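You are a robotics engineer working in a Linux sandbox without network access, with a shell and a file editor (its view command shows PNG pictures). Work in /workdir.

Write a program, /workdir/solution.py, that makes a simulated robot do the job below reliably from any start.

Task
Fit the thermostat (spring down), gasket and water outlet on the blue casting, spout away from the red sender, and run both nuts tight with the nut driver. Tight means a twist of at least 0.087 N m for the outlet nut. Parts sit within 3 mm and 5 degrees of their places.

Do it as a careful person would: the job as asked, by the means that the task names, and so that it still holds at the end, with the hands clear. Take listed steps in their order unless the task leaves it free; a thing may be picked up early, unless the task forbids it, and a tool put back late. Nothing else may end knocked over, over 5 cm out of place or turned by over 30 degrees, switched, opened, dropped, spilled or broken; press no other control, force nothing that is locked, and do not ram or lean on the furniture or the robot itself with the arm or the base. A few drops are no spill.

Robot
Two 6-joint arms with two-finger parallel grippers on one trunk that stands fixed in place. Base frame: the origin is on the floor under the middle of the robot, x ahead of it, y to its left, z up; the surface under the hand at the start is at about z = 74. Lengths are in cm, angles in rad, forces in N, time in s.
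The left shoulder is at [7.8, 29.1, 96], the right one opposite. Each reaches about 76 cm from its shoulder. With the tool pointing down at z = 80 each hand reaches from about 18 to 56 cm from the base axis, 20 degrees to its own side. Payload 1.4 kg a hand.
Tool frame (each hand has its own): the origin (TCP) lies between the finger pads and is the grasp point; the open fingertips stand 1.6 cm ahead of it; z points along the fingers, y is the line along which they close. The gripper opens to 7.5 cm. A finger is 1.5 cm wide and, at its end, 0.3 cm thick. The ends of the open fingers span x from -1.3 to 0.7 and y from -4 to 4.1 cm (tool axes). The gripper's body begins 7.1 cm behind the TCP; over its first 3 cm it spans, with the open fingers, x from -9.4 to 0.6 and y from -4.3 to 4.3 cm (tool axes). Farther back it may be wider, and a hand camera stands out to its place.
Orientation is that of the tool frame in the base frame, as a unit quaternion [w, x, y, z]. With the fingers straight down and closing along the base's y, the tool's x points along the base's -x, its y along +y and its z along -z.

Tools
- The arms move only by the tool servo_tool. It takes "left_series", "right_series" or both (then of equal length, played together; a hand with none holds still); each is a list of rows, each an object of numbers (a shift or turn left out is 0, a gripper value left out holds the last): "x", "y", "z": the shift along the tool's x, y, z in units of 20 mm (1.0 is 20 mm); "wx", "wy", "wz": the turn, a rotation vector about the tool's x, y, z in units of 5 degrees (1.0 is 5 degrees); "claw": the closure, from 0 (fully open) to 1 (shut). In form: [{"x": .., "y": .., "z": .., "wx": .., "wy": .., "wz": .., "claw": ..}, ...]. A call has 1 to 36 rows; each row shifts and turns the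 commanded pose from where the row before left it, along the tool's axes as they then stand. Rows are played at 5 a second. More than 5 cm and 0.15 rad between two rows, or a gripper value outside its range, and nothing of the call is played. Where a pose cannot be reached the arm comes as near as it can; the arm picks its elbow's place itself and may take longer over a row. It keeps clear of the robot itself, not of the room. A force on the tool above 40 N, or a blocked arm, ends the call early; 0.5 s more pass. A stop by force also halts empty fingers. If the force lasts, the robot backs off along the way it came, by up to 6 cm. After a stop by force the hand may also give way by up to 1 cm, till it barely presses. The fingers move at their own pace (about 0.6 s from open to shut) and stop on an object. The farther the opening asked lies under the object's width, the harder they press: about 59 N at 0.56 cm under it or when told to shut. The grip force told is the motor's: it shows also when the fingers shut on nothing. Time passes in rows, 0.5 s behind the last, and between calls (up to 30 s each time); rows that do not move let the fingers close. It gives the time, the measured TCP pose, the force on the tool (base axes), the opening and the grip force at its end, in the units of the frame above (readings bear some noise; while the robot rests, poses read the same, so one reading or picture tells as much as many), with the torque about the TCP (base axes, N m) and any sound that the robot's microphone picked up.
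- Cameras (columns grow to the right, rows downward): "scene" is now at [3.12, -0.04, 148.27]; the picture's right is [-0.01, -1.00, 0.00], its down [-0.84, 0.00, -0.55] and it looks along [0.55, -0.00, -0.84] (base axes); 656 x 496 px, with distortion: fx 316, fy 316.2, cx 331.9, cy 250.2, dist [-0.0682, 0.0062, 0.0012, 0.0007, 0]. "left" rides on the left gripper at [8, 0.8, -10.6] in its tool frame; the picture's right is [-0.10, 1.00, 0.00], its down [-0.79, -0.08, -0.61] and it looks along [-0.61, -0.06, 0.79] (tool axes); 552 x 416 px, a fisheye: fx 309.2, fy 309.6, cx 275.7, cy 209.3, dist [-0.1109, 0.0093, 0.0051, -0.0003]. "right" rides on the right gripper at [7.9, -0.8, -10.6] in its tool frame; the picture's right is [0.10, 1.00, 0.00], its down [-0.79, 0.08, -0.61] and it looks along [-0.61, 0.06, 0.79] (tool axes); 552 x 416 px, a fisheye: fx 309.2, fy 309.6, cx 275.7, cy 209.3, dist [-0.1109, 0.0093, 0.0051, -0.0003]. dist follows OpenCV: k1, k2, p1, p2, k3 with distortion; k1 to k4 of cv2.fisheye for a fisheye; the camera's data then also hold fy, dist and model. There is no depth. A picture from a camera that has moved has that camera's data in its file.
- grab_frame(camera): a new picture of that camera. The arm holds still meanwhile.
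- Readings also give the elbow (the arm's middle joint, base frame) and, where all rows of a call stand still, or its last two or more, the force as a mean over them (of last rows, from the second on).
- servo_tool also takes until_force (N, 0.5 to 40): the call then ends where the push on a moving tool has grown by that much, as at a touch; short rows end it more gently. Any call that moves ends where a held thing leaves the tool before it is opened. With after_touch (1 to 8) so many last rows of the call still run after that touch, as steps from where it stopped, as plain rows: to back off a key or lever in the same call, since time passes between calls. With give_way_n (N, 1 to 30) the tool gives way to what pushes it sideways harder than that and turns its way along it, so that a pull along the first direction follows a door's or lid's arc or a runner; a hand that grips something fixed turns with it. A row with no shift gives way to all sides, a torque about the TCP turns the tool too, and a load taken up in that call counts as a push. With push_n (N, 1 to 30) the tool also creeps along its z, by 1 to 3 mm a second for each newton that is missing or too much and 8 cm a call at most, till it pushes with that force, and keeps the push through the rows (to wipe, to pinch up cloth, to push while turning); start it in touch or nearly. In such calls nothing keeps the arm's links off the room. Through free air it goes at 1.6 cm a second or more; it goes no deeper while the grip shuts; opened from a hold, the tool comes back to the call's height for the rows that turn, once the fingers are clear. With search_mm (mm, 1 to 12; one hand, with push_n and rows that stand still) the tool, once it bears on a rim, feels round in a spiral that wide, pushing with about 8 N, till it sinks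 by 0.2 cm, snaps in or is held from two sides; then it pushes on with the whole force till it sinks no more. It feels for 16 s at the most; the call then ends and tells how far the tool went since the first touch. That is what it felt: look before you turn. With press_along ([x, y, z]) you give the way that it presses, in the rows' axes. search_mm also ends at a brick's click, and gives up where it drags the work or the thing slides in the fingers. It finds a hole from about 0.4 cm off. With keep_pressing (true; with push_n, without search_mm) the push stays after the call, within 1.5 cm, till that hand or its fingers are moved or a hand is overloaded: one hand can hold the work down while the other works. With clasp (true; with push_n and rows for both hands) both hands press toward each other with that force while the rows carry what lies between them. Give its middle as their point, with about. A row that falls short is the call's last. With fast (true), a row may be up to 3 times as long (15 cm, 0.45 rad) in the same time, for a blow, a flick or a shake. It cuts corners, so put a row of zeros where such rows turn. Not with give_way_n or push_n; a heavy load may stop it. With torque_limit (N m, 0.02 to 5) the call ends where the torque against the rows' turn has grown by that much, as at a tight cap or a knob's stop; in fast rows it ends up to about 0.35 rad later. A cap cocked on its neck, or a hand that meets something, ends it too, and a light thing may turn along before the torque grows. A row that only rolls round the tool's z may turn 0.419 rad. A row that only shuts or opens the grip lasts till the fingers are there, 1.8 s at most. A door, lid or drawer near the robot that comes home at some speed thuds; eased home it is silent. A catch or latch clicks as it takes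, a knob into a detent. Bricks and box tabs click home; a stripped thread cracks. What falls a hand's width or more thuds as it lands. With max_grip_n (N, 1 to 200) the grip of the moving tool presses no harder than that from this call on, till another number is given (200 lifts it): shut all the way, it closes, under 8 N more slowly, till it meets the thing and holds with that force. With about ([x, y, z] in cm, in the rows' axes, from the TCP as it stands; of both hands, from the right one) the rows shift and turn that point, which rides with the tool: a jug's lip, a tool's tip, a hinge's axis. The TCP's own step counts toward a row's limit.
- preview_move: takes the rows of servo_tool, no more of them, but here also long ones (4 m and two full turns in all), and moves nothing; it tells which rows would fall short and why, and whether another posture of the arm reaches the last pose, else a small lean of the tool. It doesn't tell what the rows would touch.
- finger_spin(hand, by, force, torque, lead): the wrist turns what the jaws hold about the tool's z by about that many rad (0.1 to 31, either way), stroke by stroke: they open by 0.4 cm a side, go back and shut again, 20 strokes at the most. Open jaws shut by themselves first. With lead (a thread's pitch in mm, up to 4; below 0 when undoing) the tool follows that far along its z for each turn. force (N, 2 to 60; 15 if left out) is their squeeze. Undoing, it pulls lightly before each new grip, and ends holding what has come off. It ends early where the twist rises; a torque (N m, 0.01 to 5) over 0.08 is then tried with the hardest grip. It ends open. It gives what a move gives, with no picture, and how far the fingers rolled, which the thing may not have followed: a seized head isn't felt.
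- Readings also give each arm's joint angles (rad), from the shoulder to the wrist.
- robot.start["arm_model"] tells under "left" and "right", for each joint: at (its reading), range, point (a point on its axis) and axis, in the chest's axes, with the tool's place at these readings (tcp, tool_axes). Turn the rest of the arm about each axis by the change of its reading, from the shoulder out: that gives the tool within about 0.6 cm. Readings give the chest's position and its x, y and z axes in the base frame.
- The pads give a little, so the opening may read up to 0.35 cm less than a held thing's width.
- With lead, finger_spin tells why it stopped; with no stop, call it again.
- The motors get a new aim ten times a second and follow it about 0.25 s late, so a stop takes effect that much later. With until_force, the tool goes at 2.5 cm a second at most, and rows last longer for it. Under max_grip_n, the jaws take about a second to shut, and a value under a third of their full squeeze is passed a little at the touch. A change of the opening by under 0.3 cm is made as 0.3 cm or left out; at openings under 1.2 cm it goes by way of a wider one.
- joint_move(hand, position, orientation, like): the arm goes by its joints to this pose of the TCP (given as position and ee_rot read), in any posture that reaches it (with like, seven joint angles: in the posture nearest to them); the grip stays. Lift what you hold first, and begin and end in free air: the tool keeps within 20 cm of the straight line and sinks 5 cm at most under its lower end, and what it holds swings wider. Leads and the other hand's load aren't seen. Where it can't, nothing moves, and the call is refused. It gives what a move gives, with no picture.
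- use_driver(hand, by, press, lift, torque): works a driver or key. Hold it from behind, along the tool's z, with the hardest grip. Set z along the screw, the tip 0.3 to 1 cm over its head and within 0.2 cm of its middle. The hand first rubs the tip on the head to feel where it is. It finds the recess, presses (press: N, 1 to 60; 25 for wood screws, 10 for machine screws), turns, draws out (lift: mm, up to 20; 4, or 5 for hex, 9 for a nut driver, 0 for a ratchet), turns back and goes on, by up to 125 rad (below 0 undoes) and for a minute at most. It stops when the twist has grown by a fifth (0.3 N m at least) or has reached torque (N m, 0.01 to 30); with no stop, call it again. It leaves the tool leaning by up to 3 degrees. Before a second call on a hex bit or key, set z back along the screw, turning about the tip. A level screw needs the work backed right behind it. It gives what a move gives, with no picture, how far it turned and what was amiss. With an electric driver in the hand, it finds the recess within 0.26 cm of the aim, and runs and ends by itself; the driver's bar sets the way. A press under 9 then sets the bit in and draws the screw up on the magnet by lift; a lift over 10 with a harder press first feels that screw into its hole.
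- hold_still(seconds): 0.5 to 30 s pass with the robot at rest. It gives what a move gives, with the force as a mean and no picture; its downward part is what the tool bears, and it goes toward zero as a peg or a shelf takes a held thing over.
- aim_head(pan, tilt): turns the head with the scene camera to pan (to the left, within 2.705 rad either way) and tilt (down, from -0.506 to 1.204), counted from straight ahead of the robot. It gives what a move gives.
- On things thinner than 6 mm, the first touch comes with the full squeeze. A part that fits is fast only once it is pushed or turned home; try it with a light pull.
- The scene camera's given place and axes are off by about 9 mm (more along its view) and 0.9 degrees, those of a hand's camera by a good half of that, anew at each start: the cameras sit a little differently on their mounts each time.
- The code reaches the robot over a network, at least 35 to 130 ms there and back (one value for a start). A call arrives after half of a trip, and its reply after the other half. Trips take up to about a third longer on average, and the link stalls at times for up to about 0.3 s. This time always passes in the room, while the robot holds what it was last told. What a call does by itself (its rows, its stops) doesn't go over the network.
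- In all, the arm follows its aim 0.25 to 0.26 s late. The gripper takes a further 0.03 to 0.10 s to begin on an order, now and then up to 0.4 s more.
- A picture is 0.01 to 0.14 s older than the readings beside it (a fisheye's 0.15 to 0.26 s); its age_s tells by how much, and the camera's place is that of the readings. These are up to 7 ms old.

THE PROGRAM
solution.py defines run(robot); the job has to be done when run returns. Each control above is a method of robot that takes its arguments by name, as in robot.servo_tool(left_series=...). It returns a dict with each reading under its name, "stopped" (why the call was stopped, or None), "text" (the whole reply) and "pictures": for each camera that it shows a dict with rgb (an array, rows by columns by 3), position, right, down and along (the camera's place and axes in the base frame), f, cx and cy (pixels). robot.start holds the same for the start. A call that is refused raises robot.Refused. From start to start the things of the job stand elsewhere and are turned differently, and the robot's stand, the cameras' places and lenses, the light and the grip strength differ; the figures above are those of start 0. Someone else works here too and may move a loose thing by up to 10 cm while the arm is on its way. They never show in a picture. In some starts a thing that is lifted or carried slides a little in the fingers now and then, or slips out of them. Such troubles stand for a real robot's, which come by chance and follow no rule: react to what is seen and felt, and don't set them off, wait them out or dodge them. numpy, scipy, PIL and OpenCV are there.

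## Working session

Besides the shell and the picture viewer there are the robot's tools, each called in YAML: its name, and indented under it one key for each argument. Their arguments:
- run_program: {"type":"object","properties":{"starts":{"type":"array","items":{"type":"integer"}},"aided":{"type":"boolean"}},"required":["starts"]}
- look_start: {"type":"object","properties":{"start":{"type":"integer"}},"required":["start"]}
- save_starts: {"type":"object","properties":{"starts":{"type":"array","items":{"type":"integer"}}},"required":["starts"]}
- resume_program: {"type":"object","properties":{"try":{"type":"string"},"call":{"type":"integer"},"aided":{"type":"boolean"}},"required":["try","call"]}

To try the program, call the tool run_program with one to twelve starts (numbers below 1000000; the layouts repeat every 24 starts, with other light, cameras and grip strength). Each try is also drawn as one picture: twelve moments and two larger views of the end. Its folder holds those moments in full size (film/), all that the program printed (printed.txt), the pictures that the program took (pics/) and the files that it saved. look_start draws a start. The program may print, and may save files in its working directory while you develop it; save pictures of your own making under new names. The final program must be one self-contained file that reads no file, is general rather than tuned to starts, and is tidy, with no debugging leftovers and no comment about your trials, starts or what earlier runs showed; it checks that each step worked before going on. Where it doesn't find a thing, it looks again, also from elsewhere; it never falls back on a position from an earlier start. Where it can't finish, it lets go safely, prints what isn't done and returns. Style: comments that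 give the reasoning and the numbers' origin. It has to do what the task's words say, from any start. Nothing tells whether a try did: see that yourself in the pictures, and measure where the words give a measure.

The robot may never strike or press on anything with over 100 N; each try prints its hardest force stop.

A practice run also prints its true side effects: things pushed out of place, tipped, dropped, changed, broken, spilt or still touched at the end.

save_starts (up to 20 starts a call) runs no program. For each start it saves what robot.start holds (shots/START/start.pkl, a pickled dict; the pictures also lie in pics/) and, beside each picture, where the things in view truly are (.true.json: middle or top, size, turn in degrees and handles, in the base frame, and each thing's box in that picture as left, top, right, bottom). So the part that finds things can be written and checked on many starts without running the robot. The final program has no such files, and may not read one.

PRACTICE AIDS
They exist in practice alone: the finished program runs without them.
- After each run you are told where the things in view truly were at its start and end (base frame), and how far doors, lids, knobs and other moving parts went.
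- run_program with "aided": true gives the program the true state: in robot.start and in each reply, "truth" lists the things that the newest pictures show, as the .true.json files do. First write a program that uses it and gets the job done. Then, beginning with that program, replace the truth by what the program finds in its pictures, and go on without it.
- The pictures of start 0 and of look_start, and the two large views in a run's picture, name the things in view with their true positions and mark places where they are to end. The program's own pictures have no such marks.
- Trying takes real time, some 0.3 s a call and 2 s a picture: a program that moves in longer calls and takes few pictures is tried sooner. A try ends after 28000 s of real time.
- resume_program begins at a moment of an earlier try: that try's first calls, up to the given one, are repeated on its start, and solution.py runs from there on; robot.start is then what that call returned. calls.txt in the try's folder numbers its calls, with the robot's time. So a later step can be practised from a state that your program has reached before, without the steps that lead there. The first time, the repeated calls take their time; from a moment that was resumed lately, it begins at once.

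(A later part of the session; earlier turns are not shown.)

run_program:
  starts: [200,202,206,211,212,213,214,215]
  aided: true

```text
start 200: the program ran to its end; ended at 1889 s after 710 calls; force stops 0; side effects: none; picture: runs/071_start200/film.png
truly, at the start (base frame, cm): brass wax thermostat middle [36.3, 25.8, 75.8], turned -45.0 degrees; outlet gasket middle [56.0, 29.0, 76.4], turned -90.0 degrees; water outlet middle [60.5, -11.4, 79.2], turned 87.0 degrees; outlet nut middle [42.3, -16.6, 75.9], turned -29.0 degrees; outlet nut middle [35.6, 15.7, 74.4], turned 137.0 degrees; water jacket casting middle [48.7, 8.0, 79.0], turned -90.0 degrees; stubby nut driver middle [46.0, -22.0, 80.4], turned -90.0 degrees; thermostat parts board middle [54.5, 7.0, 76.2], turned -90.0 degrees
truly, at the end (base frame, cm): outlet gasket middle [49.5, 6.9, 81.1], turned -90.0 degrees; water outlet middle [50.9, 7.1, 84.9], turned -90.0 degrees; outlet nut middle [49.5, 2.4, 82.3], turned -22.0 degrees; stubby nut driver middle [46.0, -22.0, 80.4], turned -138.0 degrees
Trying again, since the left arm was stopped: stopped in row 8 (left hand): the held thing left the tool; the commanded pose is now the measured one.
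Trying again, since the test let the driver go.
Trying again, since the test let the driver go.
Trying again, since the left arm was stopped: stopped in row 5 (left hand): the held thing left the tool; the commanded pose is now the measured one.
Trying again, since the left arm was stopped: stopped in row 11 (left hand): the held thing left the tool; the commanded pose is now the measured one.
Trying again, since the nut driver has slid in the fingers.
DONE

start 202: the program ran to its end; ended at 1473 s after 540 calls; force stops 0; side effects: none; picture: runs/071_start202/film.png
truly, at the start (base frame, cm): brass wax thermostat middle [45.0, 31.4, 77.3], turned 119.0 degrees; outlet gasket middle [56.0, 29.0, 76.4], turned -90.0 degrees; water outlet middle [58.2, -11.4, 79.2], turned -118.0 degrees; outlet nut middle [35.8, -9.9, 74.4], turned -171.0 degrees; outlet nut middle [41.2, -5.0, 75.9], turned -2.0 degrees; stubby nut driver middle [46.0, -22.0, 80.4], turned -90.0 degrees; water jacket casting middle [48.7, 8.0, 79.0], turned -90.0 degrees; thermostat parts board middle [54.5, 7.0, 76.2], turned -90.0 degrees
truly, at the end (base frame, cm): outlet gasket middle [49.4, 7.0, 81.1], turned -90.0 degrees; water outlet middle [50.8, 7.0, 84.9], turned -90.0 degrees; outlet nut middle [49.5, 11.6, 82.3], turned -150.0 degrees; outlet nut middle [49.5, 2.4, 82.3], turned -22.0 degrees; stubby nut driver middle [46.0, -22.0, 80.4], turned -13.0 degrees
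Trying again, since the test let the driver go.
Trying again, since the test let the driver go.
DONE

start 206: the program ran to its end; ended at 1437 s after 535 calls; force stops 0; side effects: none; picture: runs/071_start206/film.png
truly, at the start (base frame, cm): brass wax thermostat middle [36.5, 19.9, 75.8], turned -121.0 degrees; outlet gasket middle [56.0, 24.0, 76.4], turned -90.0 degrees; water outlet middle [62.3, -13.1, 79.2], turned 164.0 degrees; outlet nut middle [37.7, 5.5, 74.4], turned 88.0 degrees; outlet nut middle [41.8, -23.9, 75.9], turned 62.0 degrees; stubby nut driver middle [46.0, -27.0, 80.4], turned -90.0 degrees; water jacket casting middle [48.7, 3.0, 79.0], turned -90.0 degrees; thermostat parts board middle [54.5, 2.0, 76.2], turned -90.0 degrees
truly, at the end (base frame, cm): outlet gasket middle [49.6, 2.1, 81.1], turned -90.0 degrees; water outlet middle [50.9, 2.1, 84.9], turned -90.0 degrees; outlet nut middle [49.6, 6.6, 82.3], turned 45.0 degrees; outlet nut middle [49.5, -2.6, 82.3], turned 95.0 degrees; stubby nut driver middle [46.0, -27.0, 80.4], turned 31.0 degrees
Trying again, since the test let the driver go.
Trying again, since the test let the driver go.
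Trying again, since the nut driver has slid in the fingers.
DONE

start 211: the program ran to its end; ended at 1606 s after 577 calls; force stops 0; side effects: none; picture: runs/071_start211/film.png
truly, at the start (base frame, cm): brass wax thermostat middle [35.1, 11.0, 75.8], turned 113.0 degrees; outlet gasket middle [56.0, 29.0, 76.4], turned -90.0 degrees; water outlet middle [56.5, -15.7, 79.2], turned 40.0 degrees; outlet nut middle [38.4, 22.6, 74.4], turned -70.0 degrees; outlet nut middle [46.2, -16.5, 75.9], turned -25.0 degrees; water jacket casting middle [48.7, 8.0, 79.0], turned -90.0 degrees; stubby nut driver middle [46.0, -22.0, 80.4], turned -90.0 degrees; thermostat parts board middle [54.5, 7.0, 76.2], turned -90.0 degrees
truly, at the end (base frame, cm): outlet gasket middle [49.5, 7.0, 81.1], turned -91.0 degrees; water outlet middle [50.8, 7.1, 84.9], turned -90.0 degrees; outlet nut middle [49.4, 2.4, 82.3], turned 19.0 degrees; stubby nut driver middle [45.9, -22.0, 80.4], turned 165.0 degrees
Trying again, since the test let the driver go.
Trying again, since the test let the driver go.
DONE

start 212: the program ran to its end; ended at 1668 s after 591 calls; force stops 0; side effects: none; picture: runs/071_start212/film.png
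truly, at the start (base frame, cm): brass wax thermostat middle [36.6, 10.5, 75.8], turned 115.0 degrees; outlet gasket middle [56.0, 19.0, 76.4], turned -90.0 degrees; water outlet middle [53.6, -19.7, 79.2], turned 73.0 degrees; outlet nut middle [44.7, -14.3, 75.9], turned -132.0 degrees; outlet nut middle [39.0, -1.2, 74.5], turned 91.0 degrees; stubby nut driver middle [46.0, -32.0, 80.4], turned -90.0 degrees; water jacket casting middle [48.6, -2.0, 79.0], turned -90.0 degrees; thermostat parts board middle [54.5, -3.0, 76.2], turned -90.0 degrees
truly, at the end (base frame, cm): outlet gasket middle [49.5, -2.9, 81.1], turned -90.0 degrees; water outlet middle [50.9, -3.0, 84.9], turned -90.0 degrees; outlet nut middle [49.5, -7.6, 82.3], turned -143.0 degrees; outlet nut middle [49.5, 1.6, 82.3], turned 140.0 degrees; stubby nut driver middle [46.0, -32.0, 80.4], turned -28.0 degrees
Trying again, since the left arm was stopped: stopped in row 8 (left hand): the held thing left the tool; the commanded pose is now the measured one.
Trying again, since the nut driver has slid in the fingers.
Trying again, since the test let the driver go.
Trying again, since the nut driver has slid in the fingers.
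Trying again, since the test let the driver go.
Trying again, since the nut driver has slid in the fingers.
DONE

start 213: the program ran to its end; ended at 1591 s after 576 calls; force stops 0; side effects: none; picture: runs/071_start213/film.png
truly, at the start (base frame, cm): brass wax thermostat middle [35.1, 2.9, 75.8], turned 165.0 degrees; outlet gasket middle [56.0, 24.0, 76.4], turned -90.0 degrees; water outlet middle [61.1, -14.3, 79.2], turned -105.0 degrees; outlet nut middle [36.0, 10.2, 74.4], turned -161.0 degrees; outlet nut middle [39.0, 12.8, 74.5], turned 90.0 degrees; stubby nut driver middle [46.0, -27.0, 80.4], turned -90.0 degrees; water jacket casting middle [48.7, 3.0, 79.0], turned -90.0 degrees; thermostat parts board middle [54.5, 2.0, 76.2], turned -90.0 degrees
truly, at the end (base frame, cm): outlet gasket middle [49.5, 2.0, 81.1], turned -91.0 degrees; water outlet middle [50.8, 2.0, 84.9], turned -90.0 degrees; outlet nut middle [49.5, 6.6, 82.3], turned 141.0 degrees; outlet nut middle [49.5, -2.6, 82.3], turned 84.0 degrees; stubby nut driver middle [46.0, -27.0, 80.4], turned -132.0 degrees
Trying again, since the test let the driver go.
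Trying again, since the test let the driver go.
DONE

start 214: the program ran to its end; ended at 1763 s after 675 calls; force stops 0; side effects: none; picture: runs/071_start214/film.png
truly, at the start (base frame, cm): brass wax thermostat middle [37.1, -0.6, 75.8], turned 88.0 degrees; outlet gasket middle [56.0, 14.0, 76.4], turned -90.0 degrees; water outlet middle [62.9, -23.3, 79.2], turned -21.0 degrees; outlet nut middle [35.3, -6.5, 74.4], turned 98.0 degrees; outlet nut middle [40.9, -9.8, 75.9], turned -136.0 degrees; stubby nut driver middle [46.0, -37.0, 80.4], turned -90.0 degrees; water jacket casting middle [48.6, -7.0, 79.0], turned -90.0 degrees; thermostat parts board middle [54.5, -8.0, 76.2], turned -90.0 degrees
truly, at the end (base frame, cm): water outlet middle [50.8, -8.0, 84.9], turned -91.0 degrees; outlet nut middle [49.5, -3.4, 82.3], turned 8.0 degrees; outlet nut middle [49.5, -12.6, 82.3], turned 148.0 degrees; stubby nut driver middle [45.9, -37.0, 80.4], turned -39.0 degrees
Trying again, since the test let the driver go.
Trying again, since the test let the driver go.
Trying again, since the nut driver has slid in the fingers.
DONE

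start 215: the program ran to its end; ended at 1666 s after 587 calls; force stops 0; side effects: none; picture: runs/071_start215/film.png
truly, at the start (base frame, cm): brass wax thermostat middle [41.4, 20.6, 77.4], turned -113.0 degrees; outlet gasket middle [56.0, 24.0, 76.4], turned -90.0 degrees; water outlet middle [58.0, -17.7, 79.2], turned 127.0 degrees; outlet nut middle [39.6, 0.3, 75.9], turned 37.0 degrees; outlet nut middle [38.7, -3.5, 74.4], turned -23.0 degrees; stubby nut driver middle [46.0, -27.0, 80.4], turned -90.0 degrees; water jacket casting middle [48.7, 3.0, 79.0], turned -90.0 degrees; thermostat parts board middle [54.5, 2.0, 76.2], turned -90.0 degrees
truly, at the end (base frame, cm): outlet gasket middle [49.6, 2.1, 81.1], turned -90.0 degrees; water outlet middle [50.9, 2.0, 84.9], turned -90.0 degrees; outlet nut middle [49.6, -2.6, 82.3], turned -14.0 degrees; outlet nut middle [49.6, 6.6, 82.3], turned 20.0 degrees; stubby nut driver middle [46.0, -27.0, 80.4], turned -26.0 degrees
Trying again, since the outlet has slid in the fingers.
Trying again, since the test let the driver go.
DONE
```

```bash
cd /workdir; for r in runs/071_*; do echo $r; grep " drive " $r/log.txt | cut -c1-150; done; cat src/20_vision.py
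```

```text
runs/071_start200
[467]  drive 73 [0.13 0.1  0.09 0.05 0.09 0.08 0.1  0.09 0.07 0.03 0.16 0.34] open 2.69 2.75 2.81
[685]  drive 73 [0.08 0.04 0.11 0.09 0.1  0.09 0.06 0.08 0.08 0.12 0.2  0.4 ] open 2.69 2.73 2.75
runs/071_start202
[414]  drive 72 [0.08 0.07 0.09 0.05 0.11 0.07 0.1  0.09 0.1  0.12 0.24 0.52] open 2.66 2.74 2.74
[516]  drive 73 [0.09 0.1  0.12 0.08 0.09 0.08 0.11 0.11 0.07 0.07 0.13 0.39] open 2.69 2.74 2.76
runs/071_start206
[286]  drive 73 [0.11 0.1  0.11 0.03 0.15 0.1  0.07 0.13 0.07 0.06 0.15 0.45] open 2.68 2.72 2.73
[511]  drive 73 [0.07 0.06 0.11 0.09 0.12 0.11 0.09 0.05 0.05 0.12 0.22 0.45] open 2.67 2.7 2.73
runs/071_start211
[393]  drive 74 [0.07 0.05 0.06 0.11 0.12 0.05 0.06 0.07 0.06 0.15 0.29 0.58] open 2.68 2.73 2.77
[552]  drive 74 [0.09 0.08 0.1  0.08 0.09 0.1  0.11 0.09 0.06 0.08 0.33 0.67] open 2.68 2.73 2.77
runs/071_start212
[462]  drive 74 [ 0.08  0.1   0.09  0.06  0.09 -0.01  0.12  0.06  0.11  0.02  0.25  0.67] open 2.69 2.73 2.76
[567]  drive 73 [0.1  0.1  0.04 0.08 0.07 0.07 0.09 0.04 0.09 0.08 0.08 0.39] open 2.69 2.73 2.76
runs/071_start213
[448]  drive 72 [0.08 0.09 0.07 0.09 0.07 0.08 0.12 0.08 0.08 0.09 0.21 0.6 ] open 2.69 2.76 2.83
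[552]  drive 74 [0.08 0.08 0.07 0.09 0.08 0.05 0.06 0.05 0.06 0.08 0.28 0.56] open 2.71 2.76 2.83
runs/071_start214
[546]  drive 76 [0.08 0.09 0.09 0.05 0.08 0.1  0.06 0.13 0.11 0.24 0.31 0.5 ] open 2.7 2.73 2.79
[651]  drive 75 [0.05 0.07 0.09 0.05 0.07 0.1  0.08 0.08 0.18 0.2  0.23 0.42] open 2.72 2.74 2.79
runs/071_start215
[460]  drive 74 [0.11 0.08 0.1  0.07 0.09 0.09 0.11 0.08 0.11 0.12 0.31 0.63] open 2.69 2.74 2.74
[562]  drive 73 [0.02 0.09 0.08 0.12 0.06 0.1  0.1  0.11 0.06 0.1  0.1  0.4 ] open 2.72 2.74 2.77


# ---------------------------------------------------------------- shapes

def ring(radius, z=0.0, n=24, start=0.0):
    a = start + np.arange(n) * 2 * np.pi / n
    return np.c_[radius * np.cos(a), radius * np.sin(a), np.full(n, float(z))]


def lathe(profile, n=24, start=0.0):
    """Corner points of a body of revolution; the profile lists (radius, z)."""
    return np.vstack([ring(r, z, n, start) for r, z in profile])


def box(xs, ys, zs):
    return np.array([[x, y, z] for x in xs for y in ys for z in zs], float)


def spaced(line, step):
    """Evenly spaced points along a polyline, with their directions."""
    legs = np.diff(line, axis=0)
    ends = np.r_[0, np.cumsum(np.linalg.norm(legs, axis=1))]
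    n = max(1, round(ends[-1] / step))
    s = (np.arange(n) + 0.5) * ends[-1] / n
    i = np.searchsorted(ends, s) - 1
    return line[i] + unit(legs[i]) * (s - ends[i])[:, None], unit(legs[i])


class Shape:
    """Convex solids, which hide things and are in the way, and the edges by which a camera knows them."""

    def __init__(self, step=0.15):
        self.step = step
        self.solids = []                  # (planes, middle, radius, corners)
        self.edges = np.zeros((0, 18))    # point, direction, two face normals, outward, sharp, paint, solid

    def _note(self, points, along, a, b, out, sharp, paint, solid):
        n = len(points)
        columns = [np.broadcast_to(c, (n, 3)) for c in (points, along, a, b, out)]
        self.edges = np.vstack([self.edges, np.column_stack(columns + [np.broadcast_to(c, n) for c in (sharp, paint, solid)])])

    def solid(self, corners, paint=None, creases=False, step=None):
        """Add a convex solid. With a paint its outline is looked for, with creases its sharp edges too."""
        hull = ConvexHull(corners)
        corners = hull.points
        middle = (corners.min(0) + corners.max(0)) / 2
        planes = hull.equations[np.unique(hull.equations.round(4), axis=0, return_index=True)[1]]
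        self.solids.append((planes, middle, np.linalg.norm(corners - middle, axis=1).max(), corners[hull.vertices]))
        if paint is not None:
            face, side = np.nonzero(hull.neighbors > np.arange(len(hull.simplices))[:, None])
            a, b = hull.equations[face, :3], hull.equations[hull.neighbors[face, side], :3]
            start, end = corners[hull.simplices[face, (side + 1) % 3]], corners[hull.simplices[face, (side + 2) % 3]]
            cos = (a * b).sum(1)
            count = np.where(cos < 0.99999, np.maximum(1, np.linalg.norm(end - start, axis=1) // (step or self.step)), 0).astype(int)
            i = np.repeat(np.arange(len(count)), count)
            s = (np.arange(len(i)) - np.repeat(np.cumsum(count) - count, count) + 0.5) / count[i]
            self._note(start[i] + (end - start)[i] * s[:, None], unit(end - start)[i], a[i], b[i], unit(a + b)[i],
                       creases & (cos[i] < 0.7), paint, len(self.solids) - 1)
        return self

    def line(self, points, normal, paint=0, closed=True, flip=False):
        """Add an edge drawn on the last solid's face; the paint lies to its left, or with flip to its right."""
        points = np.asarray(points, float)
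        p, along = spaced(np.vstack([points, points[:1]]) if closed else points, self.step)
        self._note(p, along, normal, normal, np.cross(along, normal) * (-1 if flip else 1), True, paint, len(self.solids) - 1)
        return self

    def placed(self, t):
        moved = Shape(self.step)
        rot, p = t[:3, :3], t[:3, 3]
        for planes, middle, radius, corners in self.solids:
            normals = planes[:, :3] @ rot.T
            moved.solids.append((np.c_[normals, planes[:, 3] - normals @ p], apply(t, middle), radius, apply(t, corners)))
        moved.edges = self.edges.copy()
        moved.edges[:, :15] = (self.edges[:, :15].reshape(-1, 3) @ rot.T).reshape(-1, 15)
        moved.edges[:, :3] += p
        return moved

    def __add__(self, other):
        both = Shape(self.step)
        both.solids = self.solids + other.solids
        both.edges = np.vstack([self.edges, other.edges])
        both.edges[len(self.edges):, 17] += len(self.solids)
        return both

    def of_paint(self, paint):
        part = Shape()
        part.solids = [self.solids[int(i)] for i in np.unique(self.edges[self.edges[:, 16] == paint, 17])]
        return part

    def outline(self, eye):
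        """The edges that face an eye: outlines, and sharp edges seen from both sides."""
        e = self.edges
        look = unit(eye - e[:, :3])
        a, b = (e[:, 6:9] * look).sum(1), (e[:, 9:12] * look).sum(1)
        rim = (a > 0) != (b > 0)
        keep = rim | ((e[:, 15] > 0) & (np.minimum(a, b) > 0.12))
        e = e[keep]
        e[~rim[keep] & (a != b)[keep], 16] = ANY         # a crease has the same paint on both sides
        return e

    def hides(self, points, eye, owner=None, margin=-0.03):
        """Which points have a solid (grown by the margin) between them and the eye."""
        hidden = np.zeros(len(points), bool)
        rays = points - eye
        length = np.linalg.norm(rays, axis=1) + 1e-9
        for k, (planes, middle, radius, _) in enumerate(self.solids):
            nearest = np.clip(rays @ (middle - eye) / length ** 2, 0, 1)
            near = ~hidden & (np.linalg.norm(eye + rays * nearest[:, None] - middle, axis=1) < radius + margin)
            if owner is not None:
                near &= owner != k
            if near.any():
                outside, rate = planes[:, :3] @ eye + planes[:, 3] - margin, rays[near] @ planes[:, :3].T
                s = -outside / np.where(rate == 0, 1e-12, rate)
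                hidden[near] = np.where(rate < 0, s, 0).max(1).clip(0) < np.where(rate >= 0, s, 1).min(1).clip(None, 1)
        return hidden

    def clearance(self, points, limit=7.0):
        """For each point, about how far it is outside all solids (negative inside), up to a limit."""
        flat = np.reshape(points, (-1, 3))
        least = np.full(len(flat), limit)
        low, high = flat.min(0) - limit, flat.max(0) + limit
        for planes, _, _, corners in self.solids:
            a, b = corners.min(0), corners.max(0)
            if (a < high).all() and (b > low).all():
                off = np.linalg.norm(np.maximum(0, np.maximum(a - flat, flat - b)), axis=1)
                near = np.flatnonzero(off < least.clip(1e-9))
                depth = (flat[near] @ planes[:, :3].T + planes[:, 3]).max(1)
                least[near] = np.minimum(least[near], np.where(off[near] > 0, np.maximum(depth, off[near]), depth))
        return least.reshape(np.shape(points)[:-1])


# ---------------------------------------------------------------- pictures

def sample(image, uv):
    """Bilinear look-up at any array of pixel places."""
    flat = np.nan_to_num(uv).reshape(-1, 2).astype(np.float32)
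    grid = np.vstack([flat, np.zeros((1024 - len(flat) % 1024, 2), np.float32)]).reshape(-1, 1024, 2)
    values = cv2.remap(image, grid, None, cv2.INTER_LINEAR, borderMode=cv2.BORDER_REPLICATE)
    return values.reshape((-1,) + image.shape[2:])[:len(flat)].reshape(uv.shape[:-1] + image.shape[2:])


def ramp(x, low, high):
    return np.clip((x - low) / (high - low), 0, 1)


def unbleached(rgb):
    """The cameras wash out bright colours; with this curve the wood has one hue from shade to full light."""
    return rgb / (1 - rgb / 400)


ANY, WOOD, BLUE, GREEN, BRASS, GREY, BROWN, RED, DARK = range(9)


class View:
    """A picture with its lens, the camera's pose and whatever stands in front of it."""

    def __init__(self, picture):
        self.rgb = picture['rgb'].astype(np.float32)
        axes = np.c_[picture['right'], picture['down'], picture['along']]
        self.told = frame(picture['position'], Rotation.from_matrix(axes).as_matrix())
        self.pose = self.told
        self.focal = np.array([picture['f'], picture.get('fy', picture['f'])])
        self.middle = np.array([picture['cx'], picture['cy']])
        self.dist = np.array(picture.get('dist', np.zeros(5)), float)
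        self.fisheye = picture.get('model') == 'fisheye'
        self.screen = Shape()             # the own hand, in the camera's frame
        self.balance = np.ones(3, np.float32)
        self.maps = {}
        self.fit, self.strange = None, False      # how the scenery fits, and whether it is plainly elsewhere

    @property
    def eye(self):
        return self.pose[:3, 3]

    @cached_property
    def slopes(self):
        """How the brightness changes to the right and downward, as a share of itself."""
        light = cv2.GaussianBlur(np.log(self.rgb.mean(2) + 10), (0, 0), 1)
        return np.dstack([cv2.Sobel(light, -1, 1, 0), cv2.Sobel(light, -1, 0, 1)])

    def paint(self, paint, blur=0.0):
        """How much each pixel looks like a paint (0 to 1). Colours are told by hue alone, so shade doesn't matter."""
        if not self.maps:
            r, g, b = cv2.split(unbleached(cv2.GaussianBlur(self.rgb, (0, 0), 0.6)) * self.balance)
            total = r + g + b + 8
            warm, yellow = (r - g) / total, (g - b) / total
            # The limits lie midway between the things' (warm, yellow): wood (0.09, 0.14), mat (-0.08, 0.11),
            # outlet (0.01, 0.05), brass (0.2, 0.27), gasket (-0.23, 0.25), casting (-0.11, -0.2), blocks (0.16, 0.11).
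            # The driver's handle counts as brass; in full light its red and green are clipped, which gives (-0.05, 0.3).
            self.maps = {(p, 0.0): m.astype(np.float32) for p, m in {
                WOOD: ramp(warm, -0.04, 0.01) * ramp(warm, 0.19, 0.15) * ramp(yellow, 0.05, 0.09) * ramp(yellow, 0.25, 0.2),
                BLUE: ramp(yellow, -0.02, -0.08),
                GREEN: ramp(warm, -0.11, -0.17) * ramp(yellow, 0.14, 0.2),
                BRASS: np.maximum(ramp(yellow, 0.175, 0.23) * ramp(warm, 0.02, 0.09), ramp(yellow, 0.24, 0.28) * ramp(warm, -0.11, -0.07)),
                GREY: ramp(yellow, 0.11, 0.075) * ramp(yellow, -0.05, 0.0) * ramp(abs(warm - 0.03), 0.085, 0.05),
                BROWN: ramp(warm, 0.11, 0.14) * ramp(warm, 0.35, 0.28) * ramp(yellow, 0.18, 0.14),
                RED: ramp(warm, 0.25, 0.35),
                DARK: ramp(total / cv2.dilate(total, np.ones((15, 15))), 0.7, 0.4)}.items()}
        if (paint, blur) not in self.maps:
            self.maps[paint, blur] = cv2.GaussianBlur(self.maps[paint, 0.0], (0, 0), blur)
        return self.maps[paint, blur]

    def cast(self, wood):
        """The gains that take out the camera's colour cast, given points that show bare wood; None if too few do."""
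        colours = sample(self.rgb, self.pixels(wood[self.shows(wood)]))
        # Near white the colours are clipped and tell nothing.
        colours = unbleached(colours[(colours[:, 0] > 1.12 * colours[:, 2]) & (colours[:, 0] < 210)]) + 1
        if len(colours) > 40:
            return [0.44, 0.35, 0.21] / np.median(colours / colours.sum(1, keepdims=True), axis=0)
        return None

    def lens(self, p):
        k = self.dist
        if self.fisheye:
            r = np.hypot(p[..., 0], p[..., 1]) + 1e-12
            t = np.arctan2(r, p[..., 2])
            bent = t * np.polyval([k[3], k[2], k[1], k[0], 1], t * t)
            return p[..., :2] * (bent / r)[..., None] * self.focal + self.middle
        x, y = (np.clip(p[..., i] / np.maximum(p[..., 2], 1e-3), -1.6, 1.6) for i in (0, 1))
        r2 = x * x + y * y
        g = 1 + r2 * (k[0] + r2 * (k[1] + r2 * k[4]))
        return np.stack([x * g + 2 * k[2] * x * y + k[3] * (r2 + 2 * x * x),
                         y * g + k[2] * (r2 + 2 * y * y) + 2 * k[3] * x * y], -1) * self.focal + self.middle

    def pixels(self, points):
        return self.lens((np.asarray(points, float) - self.eye) @ self.pose[:3, :3])

    def rays(self, uv):
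        """Unit rays through pixels, by iterating the lens."""
        want = (np.reshape(uv, (-1, 2)) - self.middle) / self.focal
        guess = want.copy()
        for _ in range(20):
            r = np.linalg.norm(guess, axis=1, keepdims=True) + 1e-12
            ray = np.c_[guess * np.sin(r) / r, np.cos(r)] if self.fisheye else unit(np.c_[guess, np.ones(len(guess))])
            guess += want - (self.lens(ray) - self.middle) / self.focal
        return ray @ self.pose[:3, :3].T

    def on_level(self, uv, z):
        rays = self.rays(uv)
        return self.eye + rays * ((z - self.eye[2]) / np.minimum(rays[:, 2], -1e-3))[:, None]

    def inside(self, uv, border=4):
        # A fisheye's picture is a disc of 0.93 focal lengths in radius.
        within = (uv > border).all(-1) & (uv < np.array(self.rgb.shape[1::-1]) - 1 - border).all(-1)
        return within & (np.linalg.norm((uv - self.middle) / self.focal, axis=-1) < (0.9 if self.fisheye else 1.3))

    def shows(self, points, others=None):
        """Which points are in the picture and not behind the own hand or the other things."""
        points = np.reshape(points, (-1, 3))
        seen = self.inside(self.pixels(points)) & ~self.screen.hides(apply(inv(self.pose), points), np.zeros(3), margin=0.08)
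        return seen if others is None else seen & ~others.hides(points, self.eye)

    def patches(self, paint, size, others):
        """The middles (px) of the patches of a paint that are about `size` cm wide or more, but for known things."""
        cell = 0.15 if size < 1 else 0.3
        grid = np.stack(np.meshgrid(np.arange(-28, 21, cell), np.arange(-46, 46, cell), [-5.0]), -1)[:, :, 0]
        uv = self.pixels(grid)
        mask = (sample(self.paint(paint), uv) > 0.5) & self.inside(uv)
        mask[mask] = ~(others.hides(grid[mask], self.eye, margin=0.35)
                       | self.screen.hides(apply(inv(self.pose), grid[mask]), np.zeros(3), margin=0.3))

        def disc(width):
            return cv2.getStructuringElement(cv2.MORPH_ELLIPSE, (int(width / cell) | 1,) * 2)

        # Rings are closed up, except by the grey of the outlet, which has none and whose hue also shows in specks.
        mask = cv2.morphologyEx(mask.astype(np.uint8), cv2.MORPH_CLOSE, disc(0.3 if paint == GREY else 1.8 * size))
        count, labels, stats, _ = cv2.connectedComponentsWithStats(cv2.morphologyEx(mask, cv2.MORPH_OPEN, disc(0.7 * size)))
        return [uv[labels == i].mean(0) for i in range(1, count) if stats[i, 4] * cell ** 2 < 25 * size ** 2]

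    def edges_of(self, shape, t, others=None, cell=3.0):
        """The edges of a shape at pose t that this picture should show, about one per cell of pixels."""
        eye = apply(inv(t), self.eye)
        e = shape.outline(eye)
        uv = self.pixels(apply(t, e[:, :3]))
        keep = np.flatnonzero(self.inside(uv))
        e = e[keep[np.unique((uv[keep] // cell) @ [1, 1000], return_index=True)[1]]]
        e = e[~shape.hides(e[:, :3], eye, e[:, 17])]
        return e[self.shows(apply(t, e[:, :3]), others)]

    def normals(self, edges, t):
        """Where edges fall in the picture, and their outward normals there."""
        p = apply(t, edges[:, :3])
        uv = self.pixels(p)
        along = unit(self.pixels(p + 0.01 * edges[:, 3:6] @ t[:3, :3].T) - uv)
        normal = np.c_[along[:, 1], -along[:, 0]]
        out = self.pixels(p + 0.01 * edges[:, 12:15] @ t[:3, :3].T) - uv
        return uv, normal * np.where((normal * out).sum(1) < 0, -1, 1)[:, None]

    def steps(self, uv, normal, paints, reach):
        """The strongest steps in colour along each normal: their offsets (px) and strengths."""
        s = np.arange(-np.ceil(reach) - 1, np.ceil(reach) + 1.1, 0.5)
        along = np.c_[-normal[:, 1], normal[:, 0]][:, None]
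        places = uv[:, None] + s[:, None] * normal[:, None]
        profile = sum(sample(self.rgb, places + k * along) for k in (-0.8, 0, 0.8)) / 3
        slope = np.linalg.norm(profile[:, 2:] - profile[:, :-2], axis=2)
        a, b, c = slope[:, :-2], slope[:, 1:-1], slope[:, 2:]
        offset = s[2:-2] + 0.25 * (a - c) / np.minimum(a - 2 * b + c, -1e-6)
        # Below 3 grey levels a pixel a step is grain; beyond some 20 it is no surer for being stronger.
        strength = np.where((b >= a) & (b > c), ramp(b, 2.5, 6) * (0.4 + 0.6 * b / (b + 12)), 0)
        for paint in np.unique(paints[paints != ANY]):
            like = sample(self.paint(int(paint)), places[paints == paint])
            like = np.pad(like, ((0, 0), (2, 2)), 'edge')
            strength[paints == paint] *= 0.3 + 0.7 * ramp(like[:, :-8] - like[:, 8:], 0, 0.4)
        best = np.argsort(-strength, axis=1)[:, :3 if reach < 5 else 5]
        return np.take_along_axis(offset, best, 1), np.take_along_axis(strength, best, 1)


class Fit:
    """A pose found by edges: its change x from the guess, the covariance of x, and the share of edges met."""

    def __init__(self, pose, x, cov, share, count, painted):
        self.pose, self.x, self.cov, self.share, self.count = pose, x, cov, share, count
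        # Right fits meet 0.7 to 0.95 of their edges and have the paint inside; grain alone meets up to 0.45.
        self.merit = share * ramp(painted, 0.1, 0.4) * ramp(count, 8, 25)


def covariance(spread):
    return (np.diag(np.square(spread)) if np.ndim(spread) == 1 else spread) + 1e-10 * np.eye(6)


def fit_edges(shape, guess, views, prior, others=None, start=None, widest=6.0, weigh=None):
    """Slide a shape's edges onto the pictures' edges. The pose is guess @ screw(x), with x ~ N(0, prior)."""
    prior = covariance(prior)
    stiff = np.linalg.inv(prior)
    x = np.zeros(6) if start is None else np.array(start, float)
    cov, share, count, painted = prior, 0.0, 0, []
    reaches = [r for r in (14, 9, 6, 4, 3, 2) if r <= widest] + [2, 1.5]
    for k, reach in enumerate(reaches):
        t = guess @ screw(x)
        if k in (0, len(reaches) - 3):
            edges = [v.edges_of(shape, t, others) for v in views]
        nudged = [guess @ screw(x + 1e-4 * d) for d in np.eye(6)]
        jac, offsets, strengths, weights, painted = [], [], [], [], []
        for v, e in zip(views, edges):
            if len(e):
                uv, normal = v.normals(e, t)
                jac.append(np.stack([((v.pixels(apply(n, e[:, :3])) - uv) * normal).sum(1) * 1e4 for n in nudged], 1))
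                offset, strength = v.steps(uv, normal, e[:, 16], reach)
                offsets.append(offset)
                strengths.append(strength)
                weights.append(np.ones(len(e)) if weigh is None else weigh(e))
                if k == len(reaches) - 1:
                    for paint in set(e[:, 16]) - {ANY}:
                        inside = np.array([uv - 1.5 * normal, uv - 3 * normal])[:, e[:, 16] == paint]
                        painted += list(sample(v.paint(int(paint)), inside).max(0))
        if not jac:
            break
        jac, offsets, strengths, weights = (np.concatenate(a) for a in (jac, offsets, strengths, weights))
        dx = np.zeros(6)
        for width in np.geomspace(0.6 * reach, max(0.3 * reach, 0.55), 4):
            # Each edge point is shared among its candidate steps and the chance that none is right.
            match = strengths * np.exp(-0.5 * ((offsets - (jac @ dx)[:, None]) / width) ** 2)
            total = match.sum(1)
            aim = (match * offsets).sum(1) / (total + 1e-9)
            # Neighbouring points err alike, so each counts as a reading with an error of 1.2 px.
            w = weights * total / (total + 0.15) / max(1.2, width) ** 2
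            info = jac.T @ (jac * w[:, None])
            cov = np.linalg.inv(info + stiff)
            dx = cov @ (jac.T @ (w * aim) - stiff @ x)
        x = x + dx
        met = (strengths * np.exp(-0.5 * ((offsets - (jac @ dx)[:, None]) / 0.7) ** 2)).max(1)
        share, count = np.average(ramp(met, 0.05, 0.45), weights=weights + 1e-9), len(met)
    return Fit(guess @ screw(x), x, cov, share, count, np.mean(painted) if painted else 1.0)


def search_paint(shape, guess, views, prior, others=None):
    """Draw many poses from the prior and close in on those whose outline has the right colours on its inside.

    Returns the best change x from the guess (see fit_edges) and its score, from 0 to 1."""
    root = np.linalg.cholesky(covariance(prior))
    parts = []
    for v in views:
        e = v.edges_of(shape, guess, others)
        e = e[e[:, 16] != ANY]
        e = e[::len(e) // 400 + 1]
        if len(e):
            uv, normal = v.normals(e, guess)
            rate = np.stack([(v.pixels(apply(guess @ screw(1e-3 * d), e[:, :3])) - uv) * 1e3 for d in root.T])
            parts += [(v, int(p), uv[i], normal[i], rate[:, i]) for p in np.unique(e[:, 16]) for i in [e[:, 16] == p]]
    if not parts:
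        return np.zeros(6), 0.0
    reach = np.sqrt(np.median(np.concatenate([(rate ** 2).sum((0, 2)) for *_, rate in parts])))
    size = np.sqrt(np.concatenate([uv for _, _, uv, *_ in parts]).var(0).sum())
    dice = np.random.default_rng(0)
    z, spread = np.zeros((1, 6)), 1.3
    while True:
        z = np.vstack([z, z[dice.integers(len(z), size=1500)] + spread * dice.normal(size=(1500, 6))])
        blur = float(np.clip(round(min(0.3 * reach * spread, 0.3 * size)), 1, 10))
        score = 0
        for v, paint, uv, normal, rate in parts:
            places = uv + np.tensordot(z, rate, 1)
            colour = v.paint(paint, blur)
            score += (sample(colour, places - 1.5 * blur * normal) - sample(colour, places + 1.5 * blur * normal)).sum(1)
        score = score / sum(len(uv) for _, _, uv, *_ in parts)
        best = np.argsort(-score + 0.003 * (z * z).sum(1))[:20]
        z, spread = z[best], 0.6 * spread
        if reach * spread < 1.0:
            return root @ z[0], score[best[0]]


def search_edges(shape, guess, view, shifts, others=None):
    """Of many shifts of a guess, the one that best lays its edges on slopes of brightness; returns a score and the pose."""
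    e = view.edges_of(shape, guess, others, 4.0)
    if len(e) < 8:
        return 0.0, guess
    uv = view.pixels(apply(guess, e[:, :3]) + shifts[:, None])
    across = abs((sample(view.slopes, uv) * view.normals(e, guess)[1]).sum(2))
    score = (np.minimum(across, 0.8) * view.inside(uv)).mean(1)
    return score.max(), frame(shifts[score.argmax()]) @ guess


def locate(shape, guess, views, prior, others=None, weigh=None, draws=6):
    """Fit edges from several beginnings, since parallel edges a few pixels apart can trap a single fit."""
    prior = covariance(prior)
    starts = [None, search_paint(shape, guess, views, prior, others)[0]]
    starts += list(np.random.default_rng(1).multivariate_normal(np.zeros(6), prior, draws))
    fits = [fit_edges(shape, guess, views, prior, others, x, 4, weigh) for x in starts]
    most = max(f.count for f in fits)
    return max(fits, key=lambda f: f.share * min(f.count, 0.8 * most) - 0.3 * f.x @ np.linalg.solve(prior, f.x))


def sweep(shape, guess, view, paint, reach):
    """Slide a guess over the table to where its outline best encloses the paint; returns a score and the pose."""
    e = shape.outline(apply(inv(guess), view.eye))
    e = e[e[:, 16] == paint]
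    e = e[::len(e) // 120 + 1]
    e = e[~shape.hides(e[:, :3], apply(inv(guess), view.eye), e[:, 17])]
    if not len(e):
        return 0.0, guess
    uv, normal = view.normals(e, guess)
    rate = np.stack([view.pixels(apply(guess, e[:, :3]) + 0.1 * d) - uv for d in (X, Y)]) * 10
    steps = np.linspace(-reach, reach, 15)
    shifts = np.stack(np.meshgrid(steps, steps), -1).reshape(-1, 2)
    blur = float(np.clip(round(abs(rate).mean() * reach / 5), 1, 6))
    places, colour = uv + np.tensordot(shifts, rate, 1), view.paint(paint, blur)
    score = (sample(colour, places - 1.5 * blur * normal) - sample(colour, places + 1.5 * blur * normal)).mean(1)
    return score.max(), shift(*shifts[score.argmax()], 0) @ guess
```

```bash
cd /workdir && cat src/30_models.py; python -m pyflakes --version 2>&1 | head -1
```

```text
# ---------------------------------------------------------------- the things of the job
# All sizes are in cm and were measured by fitting these outlines to close pictures. The board's frame has
# its origin in the middle of the casting's face, x away from the red sender and y along the two studs.

TABLE, BOARD_TOP = -7.0, -5.5
FACE = 74 - TABLE          # the face's height in the base frame: the table is at about 74
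STUD_Y, STUD_TOP = 4.6, 1.55
GASKET_THICK, FLANGE_THICK, NUT_HIGH = 0.15, 0.7, 0.88
HOLDER = np.array([-3.5, -29.0, -2.5])
SEAT = -0.2
SPOUT = shift(0.8, 0, 3.55) @ turn(Y, 1.08)       # in the outlet's frame; z runs along it
NUT_STARTED = STUD_TOP + NUT_HIGH / 2 - 0.11      # a nut sinks 0.11 cm onto the stud's chamfer before the thread takes it
NUT_TIGHT = GASKET_THICK + FLANGE_THICK + NUT_HIGH / 2


def lozenge(z):
    return np.vstack([ring(3.7, z, 48), ring(1.2, z) + STUD_Y * Y, ring(1.2, z) - STUD_Y * Y])


def lozenge_line(z):
    points = lozenge(z)
    return points[ConvexHull(points[:, :2]).vertices]


def pillow(x, y, low, high, r):
    """A box with rounded edges."""
    ball = lathe([(r * np.cos(a), r * np.sin(a)) for a in np.radians([-90, -50, -15, 15, 50, 90])], 8, np.pi / 8)
    return (box((r - x, x - r), (r - y, y - r), (low + r, high - r))[:, None] + ball).reshape(-1, 3)


def make_board():
    s = Shape(0.3).solid(box((-10, 20), (-34, 34), (TABLE, BOARD_TOP)), WOOD, True, 0.8)
    s.line(box((-9.55, -7.9), (-8.5, 8.5), [BOARD_TOP])[[0, 2, 3, 1]], Z, DARK)             # the label
    for side in (-1, 1):                                                                  # cleats, rails, pegs
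        s.solid(box((side * 4.6, side * 5.75), (-5.6, 5.6), (BOARD_TOP, -4.9)), BROWN, True)
        s.solid(box((-2.7, 2.7), (side * 8.1, side * 9.27), (BOARD_TOP, -4.9)), BROWN, True)
        s.solid(box((2.5, 10.5), (22 + side * 2.15, 22 + side * 2.65), (BOARD_TOP, -4.7)), BROWN, True)
        s.solid(lathe([(0.3, BOARD_TOP), (0.3, -5.0)], 8) + [-4.7, -17.5 + 2.5 * side, 0])
    for middle, half, hole in ((np.array([-3.5, 19, -2.7]), 2.6, 1.9), (HOLDER, 2.0, 0.86)):  # two blocks with holes
        s.solid(box((-half, half), (-half, half), (BOARD_TOP - middle[2], 0)) + middle, BROWN, True)
        s.line(ring(hole) + middle, Z, ANY)
    return s


def make_casting(bare):
    s = Shape(0.2).solid(pillow(4.5, 8.0, BOARD_TOP, -4.35, 0.3), BLUE, step=0.3)
    s.solid(pillow(3.9, 6.87, BOARD_TOP, -3.0, 0.5), ANY, step=0.3)
    for profile, n, paint in (([(0.95, 3.5), (0.95, 4.6)], 6, BRASS), ([(0.7, 4.6), (0.7, 5.85)], 16, RED)):
        s.solid(apply(turn(Y, -np.pi / 2), lathe(profile, n, np.pi / 6)) - 2.0 * Z, paint)  # the sender
    s.solid(apply(turn(X, -np.pi / 2), lathe([(0.8, 5.6), (0.8, 9.9)], 16)) - 2.05 * Z, BRASS)
    s.solid(np.vstack([lozenge(-3.2), lozenge(0)]), ANY, True)
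    if bare:
        s.line(ring(2.8, 0, 48), Z, BLUE).line(ring(1.85, SEAT, 48), Z, ANY)
    for side in (-1, 1):
        s.solid(lathe([(0.29, 0), (0.28, 1.47), (0.2, STUD_TOP)], 12) + side * STUD_Y * Y, ANY, step=0.1)
    return s


def make_thermostat():
    """The origin is in the underside of the flange; the spring hangs below."""
    s = Shape(0.1).solid(lathe([(1.27, -2.2), (1.27, 0)]), ANY, True)
    s.solid(lathe([(0.5, -2.5), (1.8, 0)]))
    s.solid(lathe([(2.66, 0), (2.69, 0.14)], 48), BRASS)
    return s.solid(lathe([(1.55, 0.14), (1.55, 1.06)], 32), ANY, True)


def make_gasket():
    s = Shape(0.12)
    for part in np.array_split(np.arange(48), 8):
        a = np.r_[part, part[-1] + 1] * np.pi / 24
        rays = np.c_[np.cos(a), np.sin(a), 0 * a]
        planes = ConvexHull(lozenge(0)[:, :2]).equations
        outer = 1 / (rays[:, :2] @ planes[:, :2].T / -planes[:, 2]).max(1)
        flat = np.vstack([rays * 2.55, rays * outer[:, None] * 0.97])
        s.solid(np.vstack([flat, flat + 0.08 * Z]))      # its lower half, so as not to hide its own edges
    s.line(lozenge_line(GASKET_THICK / 2), Z, GREEN).line(ring(2.36, GASKET_THICK / 2, 48), Z, GREEN, flip=True)
    for side in (-1, 1):
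        s.line(ring(0.33, GASKET_THICK / 2, 16) + side * STUD_Y * Y, Z, GREEN, flip=True)
    return s


def make_outlet():
    """The origin is in the underside of the flange; the spout points along x."""
    s = Shape(0.15).solid(np.vstack([lozenge(0), lozenge(FLANGE_THICK)]), GREY, True)
    for side in (-1, 1):
        s.line(ring(0.35, FLANGE_THICK, 16) + side * STUD_Y * Y, Z, ANY)
    s.solid(lathe([(2.61, FLANGE_THICK), (2.61, 2.45), (2.36, 3.2), (1.9, 3.6), (1.0, 3.95)], 32), ANY)
    s.solid(apply(SPOUT, lathe([(1.47, 0), (1.47, 5.5)])), GREY)
    return s.solid(apply(SPOUT, lathe([(1.47, 4.75), (1.63, 5.08), (1.47, 5.54)])), GREY)


def make_nut():
    """The origin is in its middle; two flats face along y."""
    s = Shape(0.06).solid(lathe([(0.585, -NUT_HIGH / 2), (0.585, NUT_HIGH / 2)], 6), BRASS, True)
    return s.line(ring(0.32, NUT_HIGH / 2, 16), Z, ANY).line(ring(0.32, -NUT_HIGH / 2, 16), -Z, ANY)


def make_driver(paint):
    """The origin is in the mouth of the socket. The socket's flats and the handle's best grip face along y."""
    s = Shape(0.12).solid(lathe([(0.77, 0), (0.77, 0.77)]), ANY, True)      # up to its dark groove
    s.solid(lathe([(0.77, 0.85), (0.77, 1.86)]), ANY, True).solid(lathe([(0.76, 1.86), (0.43, 2.25)]), ANY)
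    s.solid(lathe([(0.43, 2.0), (0.43, 4.1)], 12), ANY)
    return s.solid(lathe([(0.87, 3.98), (1.64, 4.74), (1.64, 9.23), (1.22, 9.83)], 6, np.pi / 6), paint)


# A finger is a wedge with a flat front at x = 0.72: its thickness and its rear edge along the tool's z.
FINGER_Z = np.array([1.6, 0.6, -0.4, -1.4, -2.4, -3.4, -4.4, -5.4, -6.2])
FINGER_THICK = np.array([0.28, 0.4, 0.56, 0.75, 1.16, 1.57, 1.99, 2.4, 2.49])
FINGER_BACK = np.array([-0.75, -1.43, -2.23, -2.86, -3.5, -4.17, -4.88, -6.1, -8.0])


def make_fingers(opening):
    """Both fingers in the tool's frame. Only the edges that the hand's own camera sees well are noted."""
    s = Shape(0.1)
    for side in (-1, 1):
        outer = np.c_[np.full(9, 0.72), side * (opening / 2 + FINGER_THICK), FINGER_Z]
        inner = np.c_[np.full(9, 0.72), np.full(9, side * (opening / 2 + 0.08)), FINGER_Z]
        rear = np.c_[FINGER_BACK, inner[:, 1], FINGER_Z]
        for part in (slice(0, 4), slice(3, 9)):
            s.solid(np.vstack([outer[part], inner[part], rear[part], rear[part] + side * 0.2 * Y]))
        for line in (outer, rear[:7], np.array([inner[0], rear[0]]), np.array([outer[0], inner[0]])):
            s.line(line, unit([0.6, 0, -0.8]), ANY, closed=False)
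    return s


def make_palm():
    return Shape().solid(box((-9.4, 0.9), (-6.5, 6.5), (-10.0, -6.3)))


BOARD, CASTING, BARE_CASTING = make_board(), make_casting(False), make_casting(True)
THERMOSTAT, GASKET, OUTLET, NUT, DRIVER = make_thermostat(), make_gasket(), make_outlet(), make_nut(), make_driver(BRASS)
PALM = make_palm()
BARE_WOOD = box(np.arange(-7, 19), np.arange(-32, 33, 2), [BOARD_TOP + 0.05])
python3.13: No module named pyflakes
```

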